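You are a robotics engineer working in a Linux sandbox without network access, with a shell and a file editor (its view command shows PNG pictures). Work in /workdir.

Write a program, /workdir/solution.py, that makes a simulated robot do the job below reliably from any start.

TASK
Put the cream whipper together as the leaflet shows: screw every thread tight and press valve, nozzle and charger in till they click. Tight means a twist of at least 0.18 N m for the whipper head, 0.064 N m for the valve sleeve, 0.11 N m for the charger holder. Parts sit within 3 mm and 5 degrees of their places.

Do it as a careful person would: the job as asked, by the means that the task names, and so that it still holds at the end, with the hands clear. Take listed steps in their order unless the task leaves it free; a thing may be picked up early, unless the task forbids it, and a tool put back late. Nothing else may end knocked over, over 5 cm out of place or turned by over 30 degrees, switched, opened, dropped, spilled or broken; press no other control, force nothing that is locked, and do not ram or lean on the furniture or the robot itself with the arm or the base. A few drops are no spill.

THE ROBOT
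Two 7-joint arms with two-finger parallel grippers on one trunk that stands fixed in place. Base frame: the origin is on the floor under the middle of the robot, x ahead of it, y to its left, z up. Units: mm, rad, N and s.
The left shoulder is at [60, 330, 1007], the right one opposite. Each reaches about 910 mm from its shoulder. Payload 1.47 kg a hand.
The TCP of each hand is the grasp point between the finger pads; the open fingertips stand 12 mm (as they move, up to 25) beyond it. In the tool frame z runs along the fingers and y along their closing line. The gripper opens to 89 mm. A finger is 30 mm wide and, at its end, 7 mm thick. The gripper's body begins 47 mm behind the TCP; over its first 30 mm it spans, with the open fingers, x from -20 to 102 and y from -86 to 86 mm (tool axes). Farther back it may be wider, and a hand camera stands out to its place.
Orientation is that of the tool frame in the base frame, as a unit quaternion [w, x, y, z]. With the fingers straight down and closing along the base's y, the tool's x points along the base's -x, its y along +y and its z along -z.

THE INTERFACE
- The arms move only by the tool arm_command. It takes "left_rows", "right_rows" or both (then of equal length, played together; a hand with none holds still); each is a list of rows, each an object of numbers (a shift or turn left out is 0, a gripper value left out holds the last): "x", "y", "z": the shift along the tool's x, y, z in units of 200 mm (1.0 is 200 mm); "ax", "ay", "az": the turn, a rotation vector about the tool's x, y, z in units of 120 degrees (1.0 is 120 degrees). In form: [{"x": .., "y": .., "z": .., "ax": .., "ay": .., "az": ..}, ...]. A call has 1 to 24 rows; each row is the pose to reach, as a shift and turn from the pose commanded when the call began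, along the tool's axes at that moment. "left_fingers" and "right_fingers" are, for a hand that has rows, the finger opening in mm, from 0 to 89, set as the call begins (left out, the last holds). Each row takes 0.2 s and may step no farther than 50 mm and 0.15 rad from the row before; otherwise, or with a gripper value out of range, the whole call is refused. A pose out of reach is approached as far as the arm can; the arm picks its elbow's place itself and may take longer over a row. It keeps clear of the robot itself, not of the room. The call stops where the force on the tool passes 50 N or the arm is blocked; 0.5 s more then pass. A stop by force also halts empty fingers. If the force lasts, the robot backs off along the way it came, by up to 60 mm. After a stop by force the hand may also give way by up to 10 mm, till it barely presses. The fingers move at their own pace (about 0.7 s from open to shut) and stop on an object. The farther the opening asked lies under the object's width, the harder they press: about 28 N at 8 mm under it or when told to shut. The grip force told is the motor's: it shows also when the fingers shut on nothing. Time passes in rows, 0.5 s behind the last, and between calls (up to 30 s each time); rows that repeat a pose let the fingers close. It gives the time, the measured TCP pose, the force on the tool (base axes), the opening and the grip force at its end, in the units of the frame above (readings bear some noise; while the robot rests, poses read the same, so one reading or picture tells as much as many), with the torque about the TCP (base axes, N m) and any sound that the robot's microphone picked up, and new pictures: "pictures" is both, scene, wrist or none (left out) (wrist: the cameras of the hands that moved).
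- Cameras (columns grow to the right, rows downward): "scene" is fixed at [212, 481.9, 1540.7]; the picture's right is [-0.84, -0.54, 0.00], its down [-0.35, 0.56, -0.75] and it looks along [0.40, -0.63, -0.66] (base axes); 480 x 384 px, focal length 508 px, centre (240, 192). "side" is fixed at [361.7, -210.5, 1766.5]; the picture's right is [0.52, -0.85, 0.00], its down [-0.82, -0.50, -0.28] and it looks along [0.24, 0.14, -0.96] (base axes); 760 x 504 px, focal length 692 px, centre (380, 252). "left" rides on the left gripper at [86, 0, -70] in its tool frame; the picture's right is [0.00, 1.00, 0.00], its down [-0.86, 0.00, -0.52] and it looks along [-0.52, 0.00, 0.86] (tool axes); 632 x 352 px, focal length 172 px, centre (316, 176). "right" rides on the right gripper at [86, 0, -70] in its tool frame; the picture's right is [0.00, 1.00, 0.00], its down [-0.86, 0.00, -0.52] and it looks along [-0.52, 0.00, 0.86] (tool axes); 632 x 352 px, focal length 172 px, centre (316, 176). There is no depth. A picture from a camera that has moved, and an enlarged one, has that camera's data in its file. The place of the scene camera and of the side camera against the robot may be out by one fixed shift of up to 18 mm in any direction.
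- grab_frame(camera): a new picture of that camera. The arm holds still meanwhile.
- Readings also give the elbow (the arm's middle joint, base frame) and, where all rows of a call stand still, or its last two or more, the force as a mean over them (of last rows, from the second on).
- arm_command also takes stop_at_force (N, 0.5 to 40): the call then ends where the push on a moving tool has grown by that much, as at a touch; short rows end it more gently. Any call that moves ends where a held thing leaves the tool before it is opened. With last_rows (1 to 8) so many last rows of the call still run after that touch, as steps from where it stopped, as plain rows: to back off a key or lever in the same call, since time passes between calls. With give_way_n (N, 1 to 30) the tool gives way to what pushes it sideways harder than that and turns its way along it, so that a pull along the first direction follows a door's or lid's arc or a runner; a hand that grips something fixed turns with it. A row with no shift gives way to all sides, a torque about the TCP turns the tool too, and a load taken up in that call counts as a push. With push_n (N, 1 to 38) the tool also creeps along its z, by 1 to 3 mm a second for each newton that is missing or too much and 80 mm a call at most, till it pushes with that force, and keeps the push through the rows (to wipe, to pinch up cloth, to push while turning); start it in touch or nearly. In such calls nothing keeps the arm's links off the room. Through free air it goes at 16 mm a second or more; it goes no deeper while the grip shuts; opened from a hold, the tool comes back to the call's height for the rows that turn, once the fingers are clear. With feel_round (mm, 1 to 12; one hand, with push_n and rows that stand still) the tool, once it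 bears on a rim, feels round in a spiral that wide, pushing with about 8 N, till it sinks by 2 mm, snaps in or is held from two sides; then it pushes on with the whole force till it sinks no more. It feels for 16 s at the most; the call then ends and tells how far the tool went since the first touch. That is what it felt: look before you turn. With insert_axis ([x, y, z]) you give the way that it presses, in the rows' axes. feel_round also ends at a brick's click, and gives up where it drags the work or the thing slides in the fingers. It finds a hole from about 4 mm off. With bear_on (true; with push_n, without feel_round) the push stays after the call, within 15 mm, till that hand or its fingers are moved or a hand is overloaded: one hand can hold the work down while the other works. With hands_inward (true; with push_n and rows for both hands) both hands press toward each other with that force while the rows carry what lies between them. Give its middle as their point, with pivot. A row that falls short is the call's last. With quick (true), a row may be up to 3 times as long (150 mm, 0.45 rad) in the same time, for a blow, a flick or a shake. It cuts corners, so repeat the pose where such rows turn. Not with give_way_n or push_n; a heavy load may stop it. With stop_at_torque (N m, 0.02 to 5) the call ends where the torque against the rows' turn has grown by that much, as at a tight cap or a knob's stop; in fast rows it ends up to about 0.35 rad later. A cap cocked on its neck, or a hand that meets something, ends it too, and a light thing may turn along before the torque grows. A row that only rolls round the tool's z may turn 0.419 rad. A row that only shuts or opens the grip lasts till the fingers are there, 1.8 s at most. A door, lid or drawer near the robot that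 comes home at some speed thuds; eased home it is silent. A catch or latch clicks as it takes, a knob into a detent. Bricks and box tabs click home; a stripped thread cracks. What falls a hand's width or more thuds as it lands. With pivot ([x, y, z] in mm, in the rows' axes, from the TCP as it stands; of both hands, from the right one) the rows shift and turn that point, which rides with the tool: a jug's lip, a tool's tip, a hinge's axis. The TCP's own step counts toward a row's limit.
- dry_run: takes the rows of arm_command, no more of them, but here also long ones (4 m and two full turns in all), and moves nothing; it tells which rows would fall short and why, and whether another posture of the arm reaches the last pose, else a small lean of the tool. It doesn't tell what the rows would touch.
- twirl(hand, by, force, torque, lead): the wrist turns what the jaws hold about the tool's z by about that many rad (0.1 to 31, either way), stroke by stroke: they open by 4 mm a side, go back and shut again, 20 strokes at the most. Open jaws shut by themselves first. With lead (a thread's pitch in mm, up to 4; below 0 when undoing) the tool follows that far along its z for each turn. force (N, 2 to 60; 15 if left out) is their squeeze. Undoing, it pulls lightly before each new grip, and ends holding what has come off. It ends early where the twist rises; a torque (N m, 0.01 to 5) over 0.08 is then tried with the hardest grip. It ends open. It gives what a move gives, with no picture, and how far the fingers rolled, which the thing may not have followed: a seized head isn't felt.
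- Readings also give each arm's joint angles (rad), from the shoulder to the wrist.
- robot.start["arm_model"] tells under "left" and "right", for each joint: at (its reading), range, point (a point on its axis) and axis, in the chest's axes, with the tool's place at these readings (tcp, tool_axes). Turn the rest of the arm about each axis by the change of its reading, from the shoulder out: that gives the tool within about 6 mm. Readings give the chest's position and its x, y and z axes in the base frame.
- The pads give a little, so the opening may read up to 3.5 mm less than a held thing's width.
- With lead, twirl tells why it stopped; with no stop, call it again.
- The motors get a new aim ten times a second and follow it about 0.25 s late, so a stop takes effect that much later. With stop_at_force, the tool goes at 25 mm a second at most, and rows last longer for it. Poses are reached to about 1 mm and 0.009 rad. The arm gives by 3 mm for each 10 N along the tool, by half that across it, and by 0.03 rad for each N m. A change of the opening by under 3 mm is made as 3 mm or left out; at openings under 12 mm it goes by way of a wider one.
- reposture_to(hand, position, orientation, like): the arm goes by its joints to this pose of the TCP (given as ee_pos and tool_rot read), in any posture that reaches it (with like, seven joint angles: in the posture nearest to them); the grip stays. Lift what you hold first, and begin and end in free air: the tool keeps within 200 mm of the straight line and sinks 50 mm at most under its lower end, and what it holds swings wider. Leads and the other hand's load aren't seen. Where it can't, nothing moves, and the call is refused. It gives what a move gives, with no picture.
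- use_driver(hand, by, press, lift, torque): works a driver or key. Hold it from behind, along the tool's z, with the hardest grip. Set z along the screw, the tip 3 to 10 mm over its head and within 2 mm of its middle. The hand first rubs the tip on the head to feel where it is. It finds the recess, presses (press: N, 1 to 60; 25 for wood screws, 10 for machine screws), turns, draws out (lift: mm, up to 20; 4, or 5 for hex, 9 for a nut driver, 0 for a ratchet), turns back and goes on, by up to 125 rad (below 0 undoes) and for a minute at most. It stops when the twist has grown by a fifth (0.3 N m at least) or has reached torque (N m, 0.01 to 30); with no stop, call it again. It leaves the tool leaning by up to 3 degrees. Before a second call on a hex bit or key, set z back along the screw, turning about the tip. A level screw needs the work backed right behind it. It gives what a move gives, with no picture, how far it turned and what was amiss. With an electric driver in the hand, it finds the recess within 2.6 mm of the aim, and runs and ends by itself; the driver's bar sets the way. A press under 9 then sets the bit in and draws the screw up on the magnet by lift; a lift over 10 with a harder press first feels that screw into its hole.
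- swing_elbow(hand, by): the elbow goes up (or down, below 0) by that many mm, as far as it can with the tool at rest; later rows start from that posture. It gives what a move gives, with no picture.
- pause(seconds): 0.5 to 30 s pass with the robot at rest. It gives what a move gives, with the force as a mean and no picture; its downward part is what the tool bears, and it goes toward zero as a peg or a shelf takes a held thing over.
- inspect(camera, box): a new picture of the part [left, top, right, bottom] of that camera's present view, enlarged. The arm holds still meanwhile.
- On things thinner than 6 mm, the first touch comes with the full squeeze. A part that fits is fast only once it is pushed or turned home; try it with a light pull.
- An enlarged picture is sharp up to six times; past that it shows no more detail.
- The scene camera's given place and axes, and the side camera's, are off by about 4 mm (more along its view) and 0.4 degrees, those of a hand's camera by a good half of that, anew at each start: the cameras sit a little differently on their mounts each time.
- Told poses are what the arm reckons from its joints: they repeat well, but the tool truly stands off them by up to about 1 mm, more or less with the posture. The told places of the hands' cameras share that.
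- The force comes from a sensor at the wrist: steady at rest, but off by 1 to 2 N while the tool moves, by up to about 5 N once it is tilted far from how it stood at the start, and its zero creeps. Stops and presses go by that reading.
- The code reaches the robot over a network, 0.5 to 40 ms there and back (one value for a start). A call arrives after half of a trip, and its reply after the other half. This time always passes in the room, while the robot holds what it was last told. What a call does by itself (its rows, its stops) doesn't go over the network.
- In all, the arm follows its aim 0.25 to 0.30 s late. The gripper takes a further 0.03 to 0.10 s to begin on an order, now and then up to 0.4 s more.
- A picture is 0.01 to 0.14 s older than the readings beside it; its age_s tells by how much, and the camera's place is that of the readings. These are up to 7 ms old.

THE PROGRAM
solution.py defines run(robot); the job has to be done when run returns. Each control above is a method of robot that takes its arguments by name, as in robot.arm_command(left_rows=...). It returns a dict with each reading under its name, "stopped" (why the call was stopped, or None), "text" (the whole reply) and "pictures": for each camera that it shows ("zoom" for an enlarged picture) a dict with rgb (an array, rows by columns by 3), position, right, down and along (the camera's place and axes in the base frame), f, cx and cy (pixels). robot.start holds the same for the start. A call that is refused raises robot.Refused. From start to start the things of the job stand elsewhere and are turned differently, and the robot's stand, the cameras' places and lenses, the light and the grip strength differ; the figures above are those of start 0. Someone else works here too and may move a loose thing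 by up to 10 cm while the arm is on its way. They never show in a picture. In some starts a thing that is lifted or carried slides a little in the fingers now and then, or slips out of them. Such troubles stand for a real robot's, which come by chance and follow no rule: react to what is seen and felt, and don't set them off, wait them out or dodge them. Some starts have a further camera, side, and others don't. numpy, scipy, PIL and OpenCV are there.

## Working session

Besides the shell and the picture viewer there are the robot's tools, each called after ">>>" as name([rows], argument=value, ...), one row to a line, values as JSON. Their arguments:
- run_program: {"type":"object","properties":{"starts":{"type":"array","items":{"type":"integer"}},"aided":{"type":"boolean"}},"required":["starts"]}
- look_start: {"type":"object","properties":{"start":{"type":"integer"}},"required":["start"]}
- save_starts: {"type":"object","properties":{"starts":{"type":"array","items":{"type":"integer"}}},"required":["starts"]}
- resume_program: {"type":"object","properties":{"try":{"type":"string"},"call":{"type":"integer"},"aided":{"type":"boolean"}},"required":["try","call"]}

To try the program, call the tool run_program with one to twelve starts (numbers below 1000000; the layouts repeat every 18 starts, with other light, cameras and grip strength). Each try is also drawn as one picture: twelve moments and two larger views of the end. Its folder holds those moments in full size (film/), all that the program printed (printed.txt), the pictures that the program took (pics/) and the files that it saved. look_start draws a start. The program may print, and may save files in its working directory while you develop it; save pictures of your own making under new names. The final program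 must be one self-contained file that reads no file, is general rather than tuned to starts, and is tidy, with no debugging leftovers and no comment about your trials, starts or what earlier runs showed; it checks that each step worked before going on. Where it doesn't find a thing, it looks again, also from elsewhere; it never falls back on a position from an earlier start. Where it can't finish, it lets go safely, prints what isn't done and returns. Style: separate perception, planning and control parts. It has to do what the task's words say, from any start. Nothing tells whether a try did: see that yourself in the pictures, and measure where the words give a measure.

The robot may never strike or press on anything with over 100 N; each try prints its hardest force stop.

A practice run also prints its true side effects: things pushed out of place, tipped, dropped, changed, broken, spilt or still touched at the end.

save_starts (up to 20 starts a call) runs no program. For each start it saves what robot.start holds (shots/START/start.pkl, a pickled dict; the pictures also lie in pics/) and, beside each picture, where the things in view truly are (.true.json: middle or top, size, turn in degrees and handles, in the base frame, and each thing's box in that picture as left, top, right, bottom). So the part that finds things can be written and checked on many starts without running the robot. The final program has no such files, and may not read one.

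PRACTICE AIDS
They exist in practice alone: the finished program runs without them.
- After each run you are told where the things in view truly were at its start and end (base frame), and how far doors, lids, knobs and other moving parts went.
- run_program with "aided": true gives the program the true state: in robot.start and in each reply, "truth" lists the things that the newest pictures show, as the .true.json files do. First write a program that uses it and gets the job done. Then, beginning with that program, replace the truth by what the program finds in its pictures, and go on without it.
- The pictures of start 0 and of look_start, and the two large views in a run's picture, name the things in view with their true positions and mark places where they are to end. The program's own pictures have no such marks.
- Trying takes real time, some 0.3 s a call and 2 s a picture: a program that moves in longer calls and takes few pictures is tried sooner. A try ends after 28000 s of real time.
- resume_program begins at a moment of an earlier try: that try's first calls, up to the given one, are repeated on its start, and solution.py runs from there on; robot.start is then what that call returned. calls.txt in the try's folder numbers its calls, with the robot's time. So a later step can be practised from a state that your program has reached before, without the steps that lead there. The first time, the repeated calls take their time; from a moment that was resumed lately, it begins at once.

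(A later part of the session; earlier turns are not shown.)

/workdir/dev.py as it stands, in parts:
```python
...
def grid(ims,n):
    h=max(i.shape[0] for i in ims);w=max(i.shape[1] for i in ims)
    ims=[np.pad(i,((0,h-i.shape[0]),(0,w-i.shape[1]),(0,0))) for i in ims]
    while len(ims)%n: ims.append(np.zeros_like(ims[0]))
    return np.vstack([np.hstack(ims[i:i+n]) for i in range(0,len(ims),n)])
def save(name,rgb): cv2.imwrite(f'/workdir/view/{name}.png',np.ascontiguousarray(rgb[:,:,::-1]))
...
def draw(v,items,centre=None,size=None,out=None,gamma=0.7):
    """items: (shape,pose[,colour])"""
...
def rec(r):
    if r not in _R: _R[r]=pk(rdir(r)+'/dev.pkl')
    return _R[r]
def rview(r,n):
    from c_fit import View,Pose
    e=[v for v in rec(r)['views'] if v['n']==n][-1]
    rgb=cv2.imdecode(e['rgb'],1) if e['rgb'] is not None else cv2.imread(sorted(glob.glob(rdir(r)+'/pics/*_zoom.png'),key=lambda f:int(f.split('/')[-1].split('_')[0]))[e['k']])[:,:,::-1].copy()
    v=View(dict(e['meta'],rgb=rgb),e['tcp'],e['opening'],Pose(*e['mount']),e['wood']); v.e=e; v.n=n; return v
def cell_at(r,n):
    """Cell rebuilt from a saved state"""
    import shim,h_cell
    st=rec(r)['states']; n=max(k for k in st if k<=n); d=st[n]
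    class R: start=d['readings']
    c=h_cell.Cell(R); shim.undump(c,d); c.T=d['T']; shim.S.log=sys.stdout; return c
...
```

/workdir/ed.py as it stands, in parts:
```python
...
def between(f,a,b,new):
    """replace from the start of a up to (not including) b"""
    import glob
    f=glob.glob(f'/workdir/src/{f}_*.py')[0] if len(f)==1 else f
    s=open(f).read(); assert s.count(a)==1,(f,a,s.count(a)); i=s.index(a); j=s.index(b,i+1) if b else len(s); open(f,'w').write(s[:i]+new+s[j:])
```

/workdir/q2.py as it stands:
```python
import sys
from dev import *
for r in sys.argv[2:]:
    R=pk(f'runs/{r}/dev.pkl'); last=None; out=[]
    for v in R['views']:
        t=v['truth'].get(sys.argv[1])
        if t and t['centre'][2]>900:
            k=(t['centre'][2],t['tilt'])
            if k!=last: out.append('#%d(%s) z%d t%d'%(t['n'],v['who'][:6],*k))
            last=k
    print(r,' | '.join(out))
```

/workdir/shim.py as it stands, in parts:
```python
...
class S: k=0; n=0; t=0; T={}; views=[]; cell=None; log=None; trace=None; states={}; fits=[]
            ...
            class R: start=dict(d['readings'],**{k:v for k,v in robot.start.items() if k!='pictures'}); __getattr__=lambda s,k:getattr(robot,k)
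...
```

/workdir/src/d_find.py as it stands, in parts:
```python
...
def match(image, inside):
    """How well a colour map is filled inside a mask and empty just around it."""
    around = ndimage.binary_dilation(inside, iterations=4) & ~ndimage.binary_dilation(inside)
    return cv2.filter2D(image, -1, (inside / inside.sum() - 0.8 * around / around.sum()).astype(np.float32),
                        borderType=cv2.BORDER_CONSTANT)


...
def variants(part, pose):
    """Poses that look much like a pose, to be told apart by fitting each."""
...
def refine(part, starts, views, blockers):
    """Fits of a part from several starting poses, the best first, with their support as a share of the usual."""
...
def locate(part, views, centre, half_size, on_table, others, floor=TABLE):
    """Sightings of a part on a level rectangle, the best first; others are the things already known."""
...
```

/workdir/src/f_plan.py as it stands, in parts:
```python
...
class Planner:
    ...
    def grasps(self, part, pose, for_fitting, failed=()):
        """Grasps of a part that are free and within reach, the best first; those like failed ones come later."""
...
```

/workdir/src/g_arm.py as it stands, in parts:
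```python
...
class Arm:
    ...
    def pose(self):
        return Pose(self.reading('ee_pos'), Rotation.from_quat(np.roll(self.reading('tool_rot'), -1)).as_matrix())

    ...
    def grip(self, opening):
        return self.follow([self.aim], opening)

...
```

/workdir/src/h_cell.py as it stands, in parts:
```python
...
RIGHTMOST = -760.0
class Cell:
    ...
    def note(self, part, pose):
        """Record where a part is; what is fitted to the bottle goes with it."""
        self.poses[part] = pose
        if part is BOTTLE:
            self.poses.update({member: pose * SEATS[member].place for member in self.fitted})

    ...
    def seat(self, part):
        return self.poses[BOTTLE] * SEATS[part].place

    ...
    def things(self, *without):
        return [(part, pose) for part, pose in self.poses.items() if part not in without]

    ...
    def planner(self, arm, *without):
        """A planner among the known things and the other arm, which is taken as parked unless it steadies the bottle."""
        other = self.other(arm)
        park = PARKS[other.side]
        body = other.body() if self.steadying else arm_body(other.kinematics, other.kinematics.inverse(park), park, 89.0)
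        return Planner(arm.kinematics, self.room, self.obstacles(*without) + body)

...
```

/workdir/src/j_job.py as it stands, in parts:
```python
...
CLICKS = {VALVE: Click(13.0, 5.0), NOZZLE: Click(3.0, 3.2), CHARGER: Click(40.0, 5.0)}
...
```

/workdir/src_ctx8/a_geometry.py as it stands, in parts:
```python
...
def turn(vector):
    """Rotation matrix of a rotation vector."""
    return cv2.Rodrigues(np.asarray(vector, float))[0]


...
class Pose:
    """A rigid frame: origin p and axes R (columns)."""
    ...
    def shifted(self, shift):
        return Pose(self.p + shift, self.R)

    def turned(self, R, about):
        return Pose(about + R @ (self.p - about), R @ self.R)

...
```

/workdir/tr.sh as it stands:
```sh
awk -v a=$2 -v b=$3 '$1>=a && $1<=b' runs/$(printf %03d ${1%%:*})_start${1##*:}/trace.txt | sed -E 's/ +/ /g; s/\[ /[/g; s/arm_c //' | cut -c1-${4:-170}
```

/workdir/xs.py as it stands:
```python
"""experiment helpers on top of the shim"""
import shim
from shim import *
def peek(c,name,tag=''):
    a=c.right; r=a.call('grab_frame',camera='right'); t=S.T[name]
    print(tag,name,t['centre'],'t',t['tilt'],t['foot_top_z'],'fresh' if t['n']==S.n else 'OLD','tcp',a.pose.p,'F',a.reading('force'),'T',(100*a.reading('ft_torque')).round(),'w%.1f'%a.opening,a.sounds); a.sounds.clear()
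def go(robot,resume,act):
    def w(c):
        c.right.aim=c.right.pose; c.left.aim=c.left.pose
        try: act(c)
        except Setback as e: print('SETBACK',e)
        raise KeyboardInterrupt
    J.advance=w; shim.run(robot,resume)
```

```bash
cd /workdir && python -c "
import sys; sys.path[:0]=['src']
import j_job; print('ok', j_job.CLICKS.keys())" && grep -n "recess\|over_head\|take_route\|is_hemmed_in" src/*.py | cut -c1-140; python - <<'E'
from dev import *
for r in('045_start58','045_start62','045_start66'):
    st=rec(r)['states']; print(r,[(k,st[k]['readings']['t']) for k in sorted(st) if k>(430 if '58' in r else 590)][:8])
E
sed -n '440,441p' runs/045_start58/calls.txt | cut -c1-150; grep -n "^ *447\b" runs/045_start58/calls.txt | cut -c1-150
```

```text
ok dict_keys([<b_shapes.Part object at 0x7f417136ad70>, <b_shapes.Part object at 0x7f4171352b10>, <b_shapes.Part object at 0x7f417136ef10>])
src/e_kinematics.py:132:        recess = np.minimum(62.0 - depth, -across - LEAFLET_HALF_WIDTH - 6.0)
src/e_kinematics.py:133:        return np.minimum(SCALE.distance(self.scale.local(points)), np.maximum(wedge, recess))
src/h_cell.py:82:        self.take_route(arm, goal)
src/h_cell.py:85:            self.take_route(arm, goal)
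src/h_cell.py:88:    def take_route(self, arm, goal):
src/h_cell.py:119:                self.take_route(arm, park)
src/h_cell.py:253:    def over_head(points):
src/h_cell.py:259:            found += around() + around(cell.seat(HEAD).p[2] + HEAD.length + 4.0, over_head)
src/j_job.py:201:def is_hemmed_in(cell, part):
src/j_job.py:209:    along = azimuth(cell.seat(part).R[:, 0]) if is_hemmed_in(cell, part) else azimuth(pose.z) + np.pi / 2
src/j_job.py:255:        (screw if part in THREADS else square if is_hemmed_in(cell, part) else press)(cell, part)
045_start58 [(440, 727.6), (447, 741.4), (470, 792.7), (541, 896.4)]
045_start62 [(600, 1076.0), (671, 1179.2)]
045_start66 [(610, 1031.3), (616, 1039.9), (631, 1068.8), (650, 1105.8), (659, 1122.0), (747, 1199.8), (819, 1251.0), (894, 1305.0)]
440 727.6 s arm_command
441 732.8 s arm_command
447:447 741.5 s inspect
```

```bash
cd /workdir && (time python dry.py 0 1 2 3 4 5 > view/dryA.txt 2>&1) 2>&1 | grep real & cd /workdir && python dry.py 6 7 8 9 10 11 > view/dryB.txt 2>&1; wait; cat /workdir/view/dryA.txt /workdir/view/dryB.txt | cut -c1-220
```

```text
real	4m32.340s
0 bot>0.0 val>L1.0 sle>L1.1 noz>L0.1 hol>L1.1 hol>0.0 sea0.5 hea0.4 swivel val0.1 sle0.0 noz0.0 cha0.1 hol0.0 | 50s route 31s sim 461s
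1 bot>0.0 sea>0.0 val>0.0 sle>L1.1 noz>0.0 cha>1.5 hol>3.4 sea0.0 hea0.1 val0.0 sle1.2 noz0.1 cha0.1 hol0.1 | 53s route 29s sim 432s
2 bot>0.0 val>0.1 noz>1.9 cha>0.1 hol>L3.1 sea0.0 hea0.1 val0.1 sle0.4 noz0.1 cha0.1 hol0.3 | 30s route 14s sim 404s
3 bot>0.0 val>0.0 sle>L0.4 noz>1.2 cha>2.5 hol>0.4 sea0.0 hea0.0 swivel val0.1 sle0.1 noz0.1 cha0.0 hol0.1 | 68s route 31s sim 414s
4 bot>0.0 hea>0.4 noz>0.3 hol>0.1 sea0.0 hea0.0 swivel val0.3 sle0.1 noz0.0 cha0.2 hol0.0 | 28s route 14s sim 354s
5 bot>0.0 val>L0.0 noz>1.5 hol>L0.0 sea0.6 hea0.0 val0.2 sle0.1 noz0.1 cha0.3 hol0.0 | 42s route 30s sim 367s
6 bot>0.0 hea>0.4 val>L2.0 noz>L0.0 noz>0.1 cha>L0.1 cha>0.1 hol>L0.1 hol>0.1 [route 2 14s [598.  88. 841.]->[ 617. -392.  832.] holder] sea0.0 hea0.0 swivel val0.1 sle0.4 [route 2 23s [690. -17. 832.]->[ 620. -380.  992
7 bot>0.0 val>L3.5 sle>0.1 noz>L2.3 cha>L1.4 hol>L2.3 sea1.4 hea0.0 val0.1 sle0.1 noz0.1 cha0.0 hol0.0 | 41s route 22s sim 448s
8 bot>0.0 sea>1.2 val>L0.4 noz>1.0 hol>L0.1 hol>0.1 sea0.0 hea2.6 val0.0 sle0.2 noz0.1 cha1.8 hol0.0 | 63s route 27s sim 431s
9 bot>0.0 sea>0.0 hea>0.1 val>L0.1 val>0.1 noz>0.7 sea0.0 hea0.1 swivel val0.0 sle0.2 noz0.1 cha0.2 hol0.2 | 36s route 17s sim 442s
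10 bot>0.0 val>0.1 sle>0.9 noz>L1.4 cha>L0.4 sea0.0 hea0.2 val0.1 sle0.1 noz0.1 cha0.0 hol0.3 | 31s route 17s sim 404s
11 bot>0.0 val>0.5 sle>L0.1 noz>L0.1 cha>0.9 hol>1.0 sea0.5 [route 5 14s [486.   6. 831.]->[ 536. -372.  958.] seal] hea0.5 val0.1 sle0.1 noz0.1 cha0.0 hol0.1 | 42s route 29s sim 436s
```

```bash
cd /workdir && cat >> xs.py <<'E'
def cont(robot,resume,steps=None):
    """go on normally from a state, with the hands where they now are"""
    f=J.advance; first=[1]
    def w(c):
        if first: first.pop(); c.right.aim=c.right.pose; c.left.aim=c.left.pose
        f(c)
    J.advance=w; shim.run(robot,resume,steps)
E
cat > solution.py <<'E'
import sys; sys.path[:0]=['/workdir']
from xs import *
def run(robot):
    t=robot.start['t']
    if abs(t-741.5)<1: cont(robot,('045_start58',440))
    elif abs(t-1179.2)<1: cont(robot,('045_start62',671))
    else: cont(robot,('045_start66',747))
E
```

```text
(no output)
```

>>> resume_program(try="045_start58", call=447, aided=true)

```text
start 58: the program ran to its end; ended at 743 s after 0 calls; force stops 0; side effects: whip bottle is still touched; picture: runs/049_start58/film.png
truly, at the start (base frame, mm): whipper bottle middle [620.0, -285.0, 847.0], turned -76.0 degrees; red seal middle [636.0, -163.0, 785.0], turned 90.0 degrees; whipper head middle [479.0, -123.0, 807.0], turned -8.0 degrees; blue valve middle [704.0, -163.0, 787.0], turned 74.0 degrees; valve sleeve middle [580.0, 22.0, 801.0], turned -10.0 degrees; star nozzle middle [510.0, 118.0, 788.0], turned 118.0 degrees; cream charger middle [541.0, -10.0, 799.0], turned 0.0 degrees; charger holder middle [487.0, -225.0, 794.0], turned -142.0 degrees
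truly, at the end (base frame, mm): whipper bottle middle [531.0, -367.0, 848.0], turned -123.0 degrees; whipper head middle [539.0, -368.0, 920.0], turned -102.0 degrees; valve sleeve middle [534.0, -350.0, 946.0], turned -100.0 degrees; star nozzle middle [534.0, -349.0, 974.0], turned 17.0 degrees; cream charger middle [669.0, -39.0, 789.0], turned 172.0 degrees; charger holder middle [608.0, -259.0, 794.0], turned -90.0 degrees; leaflet middle [852.0, -250.0, 913.0], turned -90.0 degrees; whipper parts board middle [572.0, -16.0, 794.0], turned -91.0 degrees; teaspoon middle [842.0, -576.0, 834.0], turned -75.0 degrees; small black cup middle [848.0, -605.0, 808.0], turned -90.0 degrees; kitchen scale tare button middle [754.0, 15.0, 799.0], slid to -0.0 (shut 0.0, open 2.0)
truly, parts that move: kitchen scale tare button slides from 0 (shut) to 2 (open) mm: -0 at the start, -0 to -0 on the way, -0 at the end
```

>>> resume_program(try="045_start62", call=671, aided=true)

```text
start 62: the program ran to its end; ended at 1220 s after 1 calls; force stops 0; side effects: whip bottle is still touched; picture: runs/050_start62/film.png
truly, at the start (base frame, mm): whipper bottle middle [657.0, -213.0, 847.0], turned -80.0 degrees; red seal middle [575.0, 6.0, 791.0], turned 95.0 degrees; whipper head middle [742.0, -81.0, 806.0], turned 175.0 degrees; blue valve middle [661.0, 90.0, 797.0], turned 51.0 degrees; valve sleeve middle [742.0, -169.0, 791.0], turned -178.0 degrees; star nozzle middle [553.0, 181.0, 788.0], turned 74.0 degrees; cream charger middle [581.0, -121.0, 789.0], turned -98.0 degrees; charger holder middle [677.0, 172.0, 794.0], turned 178.0 degrees; freezer door middle [718.0, 608.0, 1265.0], turned to 0.0 degrees (shut 0.0, open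 112.0)
truly, at the end (base frame, mm): whipper bottle middle [590.0, -263.0, 867.0], turned -81.0 degrees; red seal middle [591.0, -263.0, 933.0], turned 27.0 degrees; whipper head middle [599.0, -264.0, 940.0], turned -97.0 degrees; blue valve middle [592.0, -247.0, 960.0], turned -87.0 degrees; valve sleeve middle [592.0, -247.0, 966.0], turned -96.0 degrees; star nozzle middle [594.0, -248.0, 995.0], turned -69.0 degrees; cream charger middle [674.0, -180.0, 789.0], turned -94.0 degrees; charger holder middle [717.0, -219.0, 793.0], turned -83.0 degrees; leaflet middle [900.0, -218.0, 913.0], turned -91.0 degrees; whipper parts board middle [671.0, 26.0, 794.0], turned -95.0 degrees; kitchen scale tare button middle [804.0, 65.0, 799.0], slid to -0.0 (shut 0.0, open 2.0); teaspoon middle [892.0, -526.0, 834.0], turned -75.0 degrees; small black cup middle [898.0, -555.0, 808.0], turned -90.0 degrees
truly, parts that move: freezer door turns from 0 (shut) to 112 (open) degrees: 0 at the start, 0 to 0 on the way, 0 at the end; kitchen scale tare button slides from 0 (shut) to 2 (open) mm: -0 at the start, -0 to -0 on the way, -0 at the end; blender speed dial turns from 0 (shut) to 135 (open) degrees: 0 at the start, 0 to 0 on the way, 0 at the end; pulse button slides from 0 (shut) to 3 (open) mm: -0 at the start, -0 to -0 on the way, -0 at the end
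```

```bash
cd /workdir && cat runs/049_start58/printed.txt | tail; cat runs/049_start58/log.txt; cat runs/050_start62/log.txt runs/050_start62/printed.txt | tail -20; tail -3 runs/048_start58/calls.txt; head -3 runs/048_start58/calls.txt;  grep -c . runs/048_start58/calls.txt
```

```text
    0 #747 -
    0 #747   route None 23s [ 522.1 -358.3  873.5] [ 330.  330. 1120.]
    0 #747 SURVEY
    0 #747   route None 23s [ 522.1 -358.3  873.5] [ 330.  330. 1120.]
    0 #747 >> Setback: there is no free way for the hand.
    0 #747 -
    0 #747   route None 23s [ 522.1 -358.3  873.5] [ 330.  330. 1120.]
    0 #747 >> Setback: there is no free way for the hand.
    0 #747 -
    0 #747   route None 23s [ 522.1 -358.3  873.5] [ 330.  330. 1120.]
    0 #747 >> Setback: there is no free way for the hand.
    0 #747 -
    0 #747   route None 21s [ 522.1 -358.3  873.5] [ 330.  330. 1120.]
    0 #747 >> Setback: there is no free way for the hand.
    0 #747 END real 113s cpu 111s
    0 #747 -
    0 #747   route None 9s [ 618.5 -281.7  874.1] [ 330.  330. 1120.]
    0 #747 SURVEY
    0 #747   route None 9s [ 618.5 -281.7  874.1] [ 330.  330. 1120.]
    0 #747 >> Setback: there is no free way for the hand.
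 1220 #748 -
 1220 #748   route None 20s [ 580.8 -254.9  893.1] [ 330.  330. 1120.]
 1220 #748 >> Setback: there is no free way for the hand.
 1220 #748 -
 1220 #748   route None 21s [ 580.8 -254.9  893.1] [ 330.  330. 1120.]
 1220 #748 >> Setback: there is no free way for the hand.
 1220 #748 -
 1220 #748   route None 21s [ 580.8 -254.9  893.1] [ 330.  330. 1120.]
 1220 #748 >> Setback: there is no free way for the hand.
 1220 #748 END real 101s cpu 80s
452 743.0 s reposture_to
453 743.1 s grab_frame
454 743.1 s inspect
1 3.4 s reposture_to
2 7.5 s reposture_to
3 7.5 s inspect
454
```

```bash
cd /workdir && cat > solution.py <<'E'
import sys; sys.path[:0]=['/workdir']
from xs import *
def run(robot):
    f=J.advance; first=[1]
    def w(c):
        a=c.right
        if first:
            first.pop(); a.aim=a.pose; c.left.aim=c.left.pose
            c.note(CHARGER,c.seat(CHARGER)); c.fast.add(CHARGER); peek(c,'charger','home')
            base=a.aim
            a.go(base.shifted(2*UP),1.); peek(c,'charger','up')
            a.go(a.aim.turned(turn(0.15*a.aim.R[:,1]),c.seat(CHARGER).p+3*UP),1.); peek(c,'charger','tilted')
            a.grip(30.); a.go(a.aim*Pose([0,0,-APPROACH]),12.); peek(c,'charger','free')
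        f(c)
    J.advance=w; shim.run(robot,('045_start58',419))
E
```

```text
(no output)
```

>>> resume_program(try="045_start58", call=438, aided=true)

```text
start 58: the program ran to its end; ended at 956 s after 148 calls; force stops 0; side effects: none; picture: runs/051_start58/film.png
truly, at the start (base frame, mm): whipper bottle middle [620.0, -285.0, 847.0], turned -76.0 degrees; red seal middle [636.0, -163.0, 785.0], turned 90.0 degrees; whipper head middle [479.0, -123.0, 807.0], turned -8.0 degrees; blue valve middle [704.0, -163.0, 787.0], turned 74.0 degrees; valve sleeve middle [580.0, 22.0, 801.0], turned -10.0 degrees; star nozzle middle [510.0, 118.0, 788.0], turned 118.0 degrees; cream charger middle [541.0, -10.0, 799.0], turned 0.0 degrees; charger holder middle [487.0, -225.0, 794.0], turned -142.0 degrees
truly, at the end (base frame, mm): whipper bottle middle [531.0, -369.0, 847.0], turned -122.0 degrees; whipper head middle [540.0, -370.0, 920.0], turned -101.0 degrees; valve sleeve middle [534.0, -353.0, 946.0], turned -100.0 degrees; star nozzle middle [534.0, -353.0, 974.0], turned 17.0 degrees; cream charger middle [528.0, -383.0, 963.0], turned -113.0 degrees; charger holder middle [528.0, -383.0, 966.0], turned -32.0 degrees
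truly, parts that move: kitchen scale tare button slides from 0 (shut) to 2 (open) mm: -0 at the start, -0 to -0 on the way, -0 at the end; freezer door turns from 0 (shut) to 112 (open) degrees: 0 at the start, 0 to 0 on the way, 0 at the end
home charger [529.0, -384.0, 964.0] t 3 [931.0, 997.0] fresh tcp [ 526.3 -401.   966.9] F [-0.4 -1.   0.4] T [ 5. -1. -4.] w17.7 []
up charger [529.0, -384.0, 964.0] t 3 [931.0, 997.0] fresh tcp [ 526.2 -401.1  967.2] F [ 0.5 -1.  -5.1] T [-5. -2. -2.] w17.7 []
tilted charger [528.0, -388.0, 964.0] t 11 [930.0, 998.0] fresh tcp [ 525.4 -405.7  964.7] F [ 0.2 -0.9 -5. ] T [-7. -1. -8.] w17.7 []
free charger [528.0, -388.0, 964.0] t 11 [930.0, 998.0] fresh tcp [ 517.7 -449.4  957.7] F [ 0.2 -1.5 -0.8] T [ 8. -5. -6.] w30.4 []
```

```bash
cd /workdir && python lg.py 51 58 0 | head -40; ./tr.sh 51:58 430 452 200; python q2.py charger 051_start58
```

```text
== 051_start58
437  see charger at [ 527.6 -388.2 963.2] tilt8 az-100 ERR[-0.4 -1.2 -0.8] t10 s0.85 [434, 437]
437  whipper s0.69 head at [ 539.9 -369.7 920. ] tilt0 az-100 ERR[-0.1 0.3 0. ] t0 dyaw-0
437 PRESS square
451  see charger at [ 528.2 -383. 962.3] tilt1 az-100 ERR[-0.8 0. -0.7] t0 s0.85 [448, 451]
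451  whipper s0.70 head at [ 539.6 -370.1 920. ] tilt0 az-101 ERR[-0.4 -0.1 0. ] t0 dyaw-1
451 >> The charger is fitted.
458  see holder at [ 607.8 -257.6 793.4] tilt90 az-0 ERR[-0.2 1.4 -0.6] t90 s1.01 [454, 456, 458]
458 PICK right holder cost0.0 open40 lean0
462  confirm holder at [ 607.8 -257.6 793.4] tilt90 az0 ERR[-0.2 1.4 -0.6] t90
466  holds w26.4 f23.7
469  whipper s0.12 head at [ 539.6 -370. 920. ] tilt0 az-101 ERR[-0.4 0. 0. ] t0 dyaw-1
470  inhand s0.63 holder at [ 510.5 -470.7 1051.2] tilt0 az79 ERR[-0.5 0.3 0.2] t0 moved [ 0.4 -0.1 0.2] 0.1deg 470
473  lower True off [0.4 0.5 5.9]
481  see holder at [ 528.2 -382.9 972.1] tilt0 az79 ERR[-0.8 0.1 0.1] t0 s1.03 [478, 481]
481  whipper s0.67 head at [ 539.3 -370. 920.1] tilt0 az-101 ERR[-0.7 -0. 0.1] t0 dyaw-1
481 SCREW holder
547  stroke True 117 103 133 123 123 157 250
555  see holder at [ 528.1 -383.1 965.6] tilt0 az88 ERR[ 0.1 -0.1 -0.4] t0 s1.06 [552, 555]
555  whipper s0.66 head at [ 539.5 -370.7 920. ] tilt0 az-101 ERR[-0.5 0.3 0. ] t0 dyaw-0
555 >> The holder is fitted.
560  see nozzle at [ 533.8 -353.2 974.2] tilt1 az-101 ERR[-0.2 -0.2 0.2] t1 s0.91 [557, 560]
560  whipper s0.70 head at [ 539.5 -370.3 920. ] tilt0 az-100 ERR[-0.5 0.7 0. ] t0 dyaw1
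560 >> The nozzle is fitted.
567 >> The whipper is together.
567 END real 283s cpu 8s
430 741.0 r take_route<park<travel p[329.7 -399.9 1119.5] b-0 l12 dq2.72 F[0. 0. 0.2] Tz-0.020 w30.4/0.1 
431 742.2 r swing straighten<park<travel p[329.9 -399.7 1119.7] b-0 l11 dq2.92 F[0.4 0.2 0. ] Tz-0.030 w30.4/0.1 
432 748.1 r repos reposture<park<travel p[330.2 -400. 1120. ] b0 l11 dq0.02 F[0.3 0. 0. ] Tz-0.020 w30.4/0.0 
433 750.3 r take_route<travel<examine p[431.3 -474.6 1043.7] b-6 l17 dq0.10 F[0. -0.2 0. ] Tz-0.010 w30.4/0.1 
435 752.8 r take_route<travel<examine p[454.3 -271.9 1043. ] b-6 l17 dq0.37 F[-0.2 0.3 0. ] Tz-0.040 w30.4/0.2 
436 754.7 r repos reposture<straighten<travel p[453.7 -271. 1043.2] b-6 l17 dq0.01 F[0.2 0. 0. ] Tz-0.030 w30.4/0.2 
438 758.5 r take_route<travel<hover p[525.9 -392.8 1047.5] b76 l0 dq0.40 F[0.1 0.1 -0.3] Tz-0.020 w30.4/0.1 
439 759.7 r repos reposture<straighten<travel p[525.9 -392.4 1047.8] b76 l0 dq0.40 F[0.2 0.3 -0.5] Tz-0.020 w30.4/0.0 
440 760.5 r roll<holding<__enter__ p[525.9 -392.4 1047.8] b76 l0 dq0.40 F[0.2 0. -0.2] Tz-0.020 w30.4/0.0 
441 763.7 r touch<holding<__enter__ p[526.7 -390.4 996.3] b75 l8 dq0.43 F[0.5 0.3 0. ] Tz-0.010 w30.4/0.0 
442 764.6 r grip<holding<__enter__ p[526.1 -391.4 997.1] b75 l8 dq0.43 F[0.8 0.1 0.2] Tz-0.020 w18.1/22.2 
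443 766.2 r go<square<fasten p[528.6 -383. 997.9] b76 l0 dq0.38 F[0.4 -1.6 -0.5] Tz-0.010 w18.1/21.4 
444 769.2 r square<fasten<fit_next p[529.4 -382.6 996.3] b76 l0 dq0.38 F[-1.9 -0.5 13. ] Tz-0.020 w18.1/22.2 
445 770.6 r grip<holding<__exit__ p[529.8 -382.5 995.9] b76 l0 dq0.38 F[0.4 0.2 -0.2] Tz-0.010 w29.6/0.0 
446 771.8 r go<holding<__exit__ p[528.7 -382.9 1042.9] b76 l0 dq0.38 F[0.1 0. -0.2] Tz-0.020 w29.6/0.1 
447 775.0 r take_route<travel<examine p[454.3 -276.5 1041.5] b-7 l17 dq0.03 F[-0.2 0.1 -0.1] Tz-0.030 w29.6/0.1 
449 776.6 r take_route<travel<examine p[428.7 -478.7 1042.5] b-7 l17 dq0.47 F[0.3 0.2 0.2] Tz-0.050 w29.6/0.1 
450 777.9 r repos reposture<straighten<travel p[429.2 -478.3 1042.1] b-7 l17 dq0.00 F[0.2 0.2 -0.1] Tz-0.040 w29.6/0.1 
452 782.4 r take_route<travel<examine p[590.5 -264.3 956.7] b-44 l0 dq0.45 F[-0.6 -0.3 -0.3] Tz-0.010 w29.6/0.0 
051_start58 #434(examin) z964 t10 | #448(examin) z963 t0
```

```bash
cd /workdir; python lg.py 45 56 66 235 | cut -c1-150
```

```text
== 045_start56
66  see bottle at [ 609.9 -211.7 847.5] tilt0 az0 ERR[-1.1 0.3 0.5] t0 s1.07 [63, 66]
66 PICK right bottle cost0.0 open55 lean0
69  confirm bottle at [ 610.6 -211.6 847.5] tilt0 az0 ERR[-0.4 0.4 0.5] t0
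73  STOP stopped in row 2 (right hand): the held thing left the tool ['go', 'pick', 'move_bottle']
74 >> Setback: stopped in row 2 (right hand): the held thing left the tool.
76  STOP stopped in row 1 (right hand): the held thing left the tool ['go', 'get_clear', 'recover']
81  see bottle at [ 610.4 -211.8 847.5] tilt0 az-0 ERR[-0.6 0.2 0.5] t0 s1.05 [79, 81]
81 PICK right bottle cost0.0 open55 lean0
84  confirm bottle at [ 611. -212.2 847.5] tilt0 az-0 ERR[ 0. -0.2 0.5] t0
88  holds w42.4 f28.3
88 PUT [ 528.5 -365. 847.5]
89  STOP stopped in row 7 (right hand): the held thing left the tool ['travel', 'put_down', 'put_away']
90 >> Setback: stopped in row 7 (right hand): the held thing left the tool.
96  see bottle at [ 601.7 -230. 847.5] tilt0 az0 ERR[-0.3 1. 0.5] t0 s1.01 [94, 96]
96 PICK right bottle cost0.0 open55 lean0
99  confirm bottle at [ 601.8 -230.2 847.5] tilt0 az-0 ERR[-0.2 0.8 0.5] t0
103  holds w42.8 f28.1
103 PUT [ 528.5 -365. 847.5]
104  STOP stopped in row 8 (right hand): the held thing left the tool ['travel', 'put_down', 'put_away']
105 >> Setback: stopped in row 8 (right hand): the held thing left the tool.
112  see bottle NONE [109, 112]
117  see bottle NONE [114, 117]
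117 >> Setback: the bottle is not where it was.
117 SURVEY
182 >> Setback: not found: bottle.
182 SURVEY
207  survey head at [611.3 -7.2 810. ] tilt0 az124 ERR[-0.7 -1.2 -0. ] t0 dyaw-0
207  survey seal at [ 491.1 -156.4 785. ] tilt0 az1 ERR[ 0.1 -0.4 0. ] t0
207  survey holder at [659.9 105.6 793.4] tilt90 az77 ERR[-0.1 -0.4 0.4] t90
207  survey charger at [552.4 182.5 788.9] tilt90 az-98 ERR[-0.6 -0.5 -0.1] t90
207  survey sleeve at [670.8 -84.9 791. ] tilt90 az62 ERR[-0.2 0.1 -0. ] t90
207  survey nozzle at [464.6 88.6 799. ] tilt90 az-109 ERR[-0.4 -0.4 1. ] t90
207  survey valve at [466.2 182.1 786.7] tilt90 az-11 ERR[ 0.2 0.1 -0.3] t90
207  survey bottle at [ 584.7 -262. 847.5] tilt0 az0 ERR[-0.3 -0. 0.5] t0
207  room 398.5 230.0 [790.4 119.3 780. ] [ 709.6 -216.5 780. ] [545.6 24.1 780. ]
212  see bottle at [ 584.3 -263. 847.5] tilt0 az0 ERR[-0.7 -1. 0.5] t0 s0.95 [210, 212]
212 PICK right bottle cost0.0 open55 lean0
215  confirm bottle at [ 584.6 -262.3 847.5] tilt0 az-0 ERR[-0.4 -0.3 0.5] t0
220 >> Setback: the bottle has slipped out of the fingers.
222  STOP stopped in row 1 (right hand): the held thing left the tool ['go', 'get_clear', 'recover']
228  see bottle at [ 582.5 -263. 847.5] tilt0 az-0 ERR[-1.5 0. 0.5] t0 s0.88 [225, 228]
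228 PICK right bottle cost0.0 open55 lean0
231  confirm bottle at [ 583. -262.9 847.5] tilt0 az-0 ERR[-1. 0.1 0.5] t0
235  holds w42.4 f27.9
235 PUT [ 528.5 -365. 847.5]
```

```bash
cd /workdir && python - <<'E'
from dev import *
from h_cell import *
import shim
r='045_start56'; c=cell_at(r,107); print(c.poses[BOTTLE].p,c.poses[BOTTLE].z)
ims=[]
for ns in((109,112),(114,117)):
    V=[rview(r,n) for n in ns]; print(V[0].e['truth']['bottle'])
    true=Pose([584.7,-262.,780])
    f=refine(BOTTLE,[true],V,[]); print('true',f[0].pose.p,f[0].support)
    f=refine(BOTTLE,variants(BOTTLE,c.poses[BOTTLE]),V,[]); print('from noted',f[0].pose.p,f[0].support)
    f=locate(BOTTLE,V,c.poses[BOTTLE](BOTTLE.middle),np.array([60.,60]),c.room.may_hold,c.things(BOTTLE)); print([(s.pose.p,s.support) for s in f])
    ims+=[draw(v,[(BOTTLE,true)]) for v in V]
save('a',grid(ims,2))
E
```

```text
[ 577.9 -281.1  780.4] [-0. -0.  1.]
{'name': 'whipper bottle', 'centre': [585.0, -262.0, 847.0], 'size': [62.0, 62.0, 135.0], 'yaw': -90.0, 'tilt': 0, 'foot_top_z': [780.0, 915.0], 'n': 109}
true [ 583.8 -262.2  780. ] 0.7304404602880673
from noted [ 579.7 -279.   780.4] 0.15488527218422937
[(array([ 552.2, -184.2,  809.8]), np.float64(0.28073325087718026)), (array([ 558.3, -242. ,  780. ]), np.float64(0.1713915938324514)), (array([ 615.5, -298.4,  801.3]), np.float64(0.16964161438124783)), (array([ 579.1, -289.8,  780. ]), np.float64(0.1036170457708641)), (array([ 602.4, -327.9,  780. ]), np.float64(0.06493649207159576)), (array([ 499.4, -390.9,  827.1]), np.float64(0.060356642142485095)), (array([ 632.5, -357.1,  808.1]), np.float64(0.054081341979913954)), (array([ 508.7, -389.7,  818.6]), np.float64(0.051276813703804894)), (array([ 648.6, -381.7,  815.9]), np.float64(0.024019678790978636))]
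{'name': 'whipper bottle', 'centre': [585.0, -262.0, 847.0], 'size': [62.0, 62.0, 135.0], 'yaw': -90.0, 'tilt': 0, 'foot_top_z': [780.0, 915.0], 'n': 114}
true [ 584.3 -261.9  780. ] 0.90428653431939
from noted [ 582.6 -279.8  780.4] 0.20079104733987074
[(array([ 584.3, -261.9,  780. ]), np.float64(0.9043011646008471)), (array([ 602.7, -292.4,  780. ]), np.float64(0.19497384327412273))]
```

View /workdir/view/a.png

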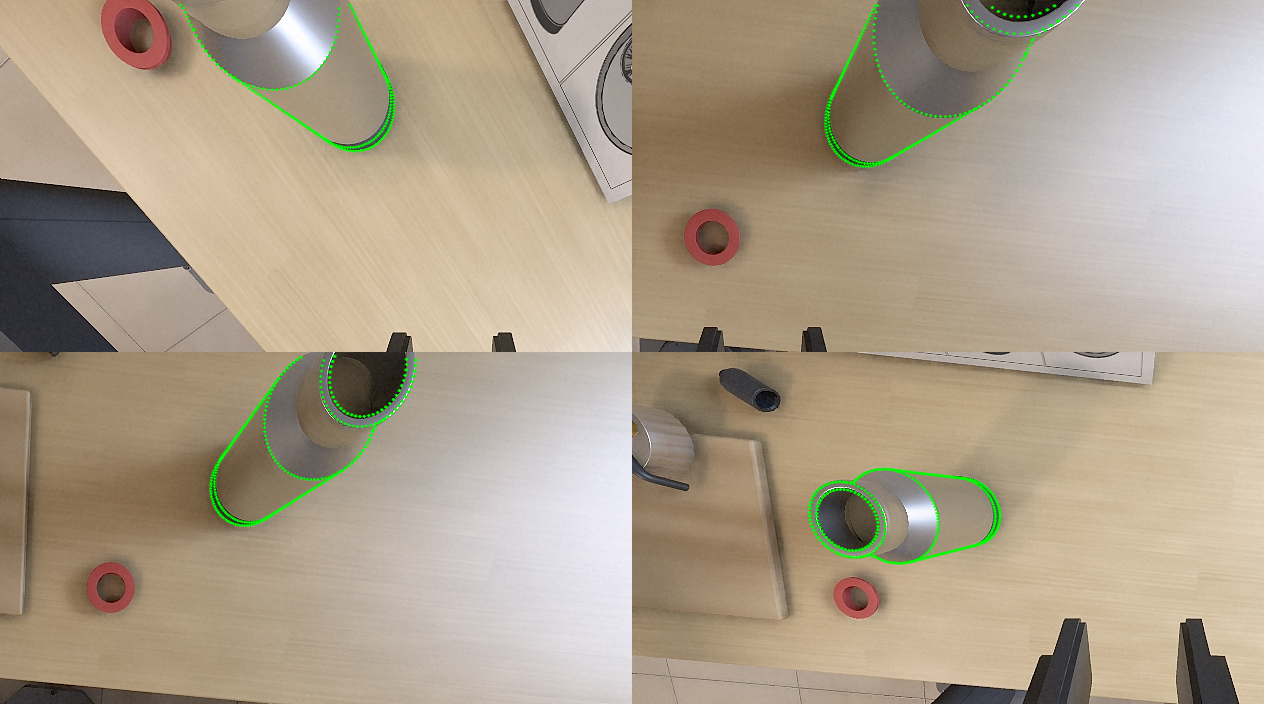

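```bash
cd /workdir && python - <<'E'
from dev import *
from h_cell import *
import shim,d_find
r='045_start56'; c=cell_at(r,107)
V=[rview(r,n) for n in (114,117)]
pk_=d_find.peaks
def peaks(score,count,radius):
    p=pk_(score,8,radius); print([(tuple(q),round(float(score[tuple(q)]),2)) for q in p.tolist()]); return p[:count]
d_find.peaks=peaks
for reach in(60.,140.):
    f=locate(BOTTLE,V,c.poses[BOTTLE](BOTTLE.middle),np.array([reach,reach]),c.room.may_hold,c.things(BOTTLE)); print([(s.pose.p,round(s.support,2)) for s in f][:3])
E
```

```text
[((45, 58), 0.28), ((58, 36), 0.18), ((57, 9), 0.11)]
[(array([ 584.3, -261.9,  780. ]), np.float64(0.9)), (array([ 602.7, -292.4,  780. ]), np.float64(0.19))]
[((139, 134), 0.35), ((139, 135), 0.35), ((142, 133), 0.35), ((141, 135), 0.35), ((141, 134), 0.35), ((140, 135), 0.35), ((140, 134), 0.35), ((139, 136), 0.35)]
[((82, 20), 0.35), ((159, 20), 0.31), ((75, 44), 0.25), ((182, 40), 0.25), ((151, 44), 0.22), ((133, 44), 0.22), ((231, 84), 0.21), ((142, 167), 0.2)]
[(array([ 656. , -224.2,  780. ]), np.float64(0.19)), (array([ 637. , -216.9,  780. ]), np.float64(0.17)), (array([ 637. , -216.9,  780. ]), np.float64(0.17))]
```

```bash
cd /workdir && python - <<'E'
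from ed import *
between('d','''    top = (score == ndimage.maximum_filter''','''def match(''','''    score, found = score * (score == ndimage.maximum_filter(score, 2 * radius + 1)), []
    while len(found) < count and score.max() > 0.1:
        row, column = np.unravel_index(score.argmax(), score.shape)
        found.append((row, column))
        score[max(row - radius, 0):row + radius + 1, max(column - radius, 0):column + radius + 1] = 0.0
    return found


''')
E
python - <<'E'
from dev import *
from h_cell import *
import shim,d_find
r='045_start56'; c=cell_at(r,107)
V=[rview(r,n) for n in (114,117)]
f=locate(BOTTLE,V,c.poses[BOTTLE](BOTTLE.middle),np.array([140.,140]),c.room.may_hold,c.things(BOTTLE)); print([(s.pose.p,round(s.support,2)) for s in f][:3])
r='045_start66'; c=cell_at(r,747); V=[rview(r,n) for n in (695,708,722)]
corners = np.array([[c.room.front - 40.0, RIGHTMOST], [c.room.front + 380.0, c.room.left + 50.0]])
f=locate(HOLDER,V,corners.mean(axis=0),np.ptp(corners,axis=0)/2,c.room.may_hold,c.things()); print([(s.pose(HOLDER.middle),round(s.support,2)) for s in f][:3])
import j_job as J
c.note(HOLDER,f[0].pose); c.steadying=False
print([ (g.cost,g.tool.p) for g in itertools.islice(c.planner(c.right,HOLDER).grasps(HOLDER,f[0].pose,False),3)])
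E
cp shim_solution.py solution.py; cat solution.py
```

```text
[(array([ 584.3, -261.9,  780. ]), np.float64(0.9)), (array([ 637. , -216.9,  780. ]), np.float64(0.17))]
[(array([ 852.4, -340.8,  795.3]), np.float64(0.78)), (array([ 852.1, -341.4,  795.7]), np.float64(0.53)), (array([ 863.8, -405.3,  833.9]), np.float64(0.23))]
[]
import sys; sys.path[:0]=['/workdir']
import shim
def run(robot): shim.run(robot)
```

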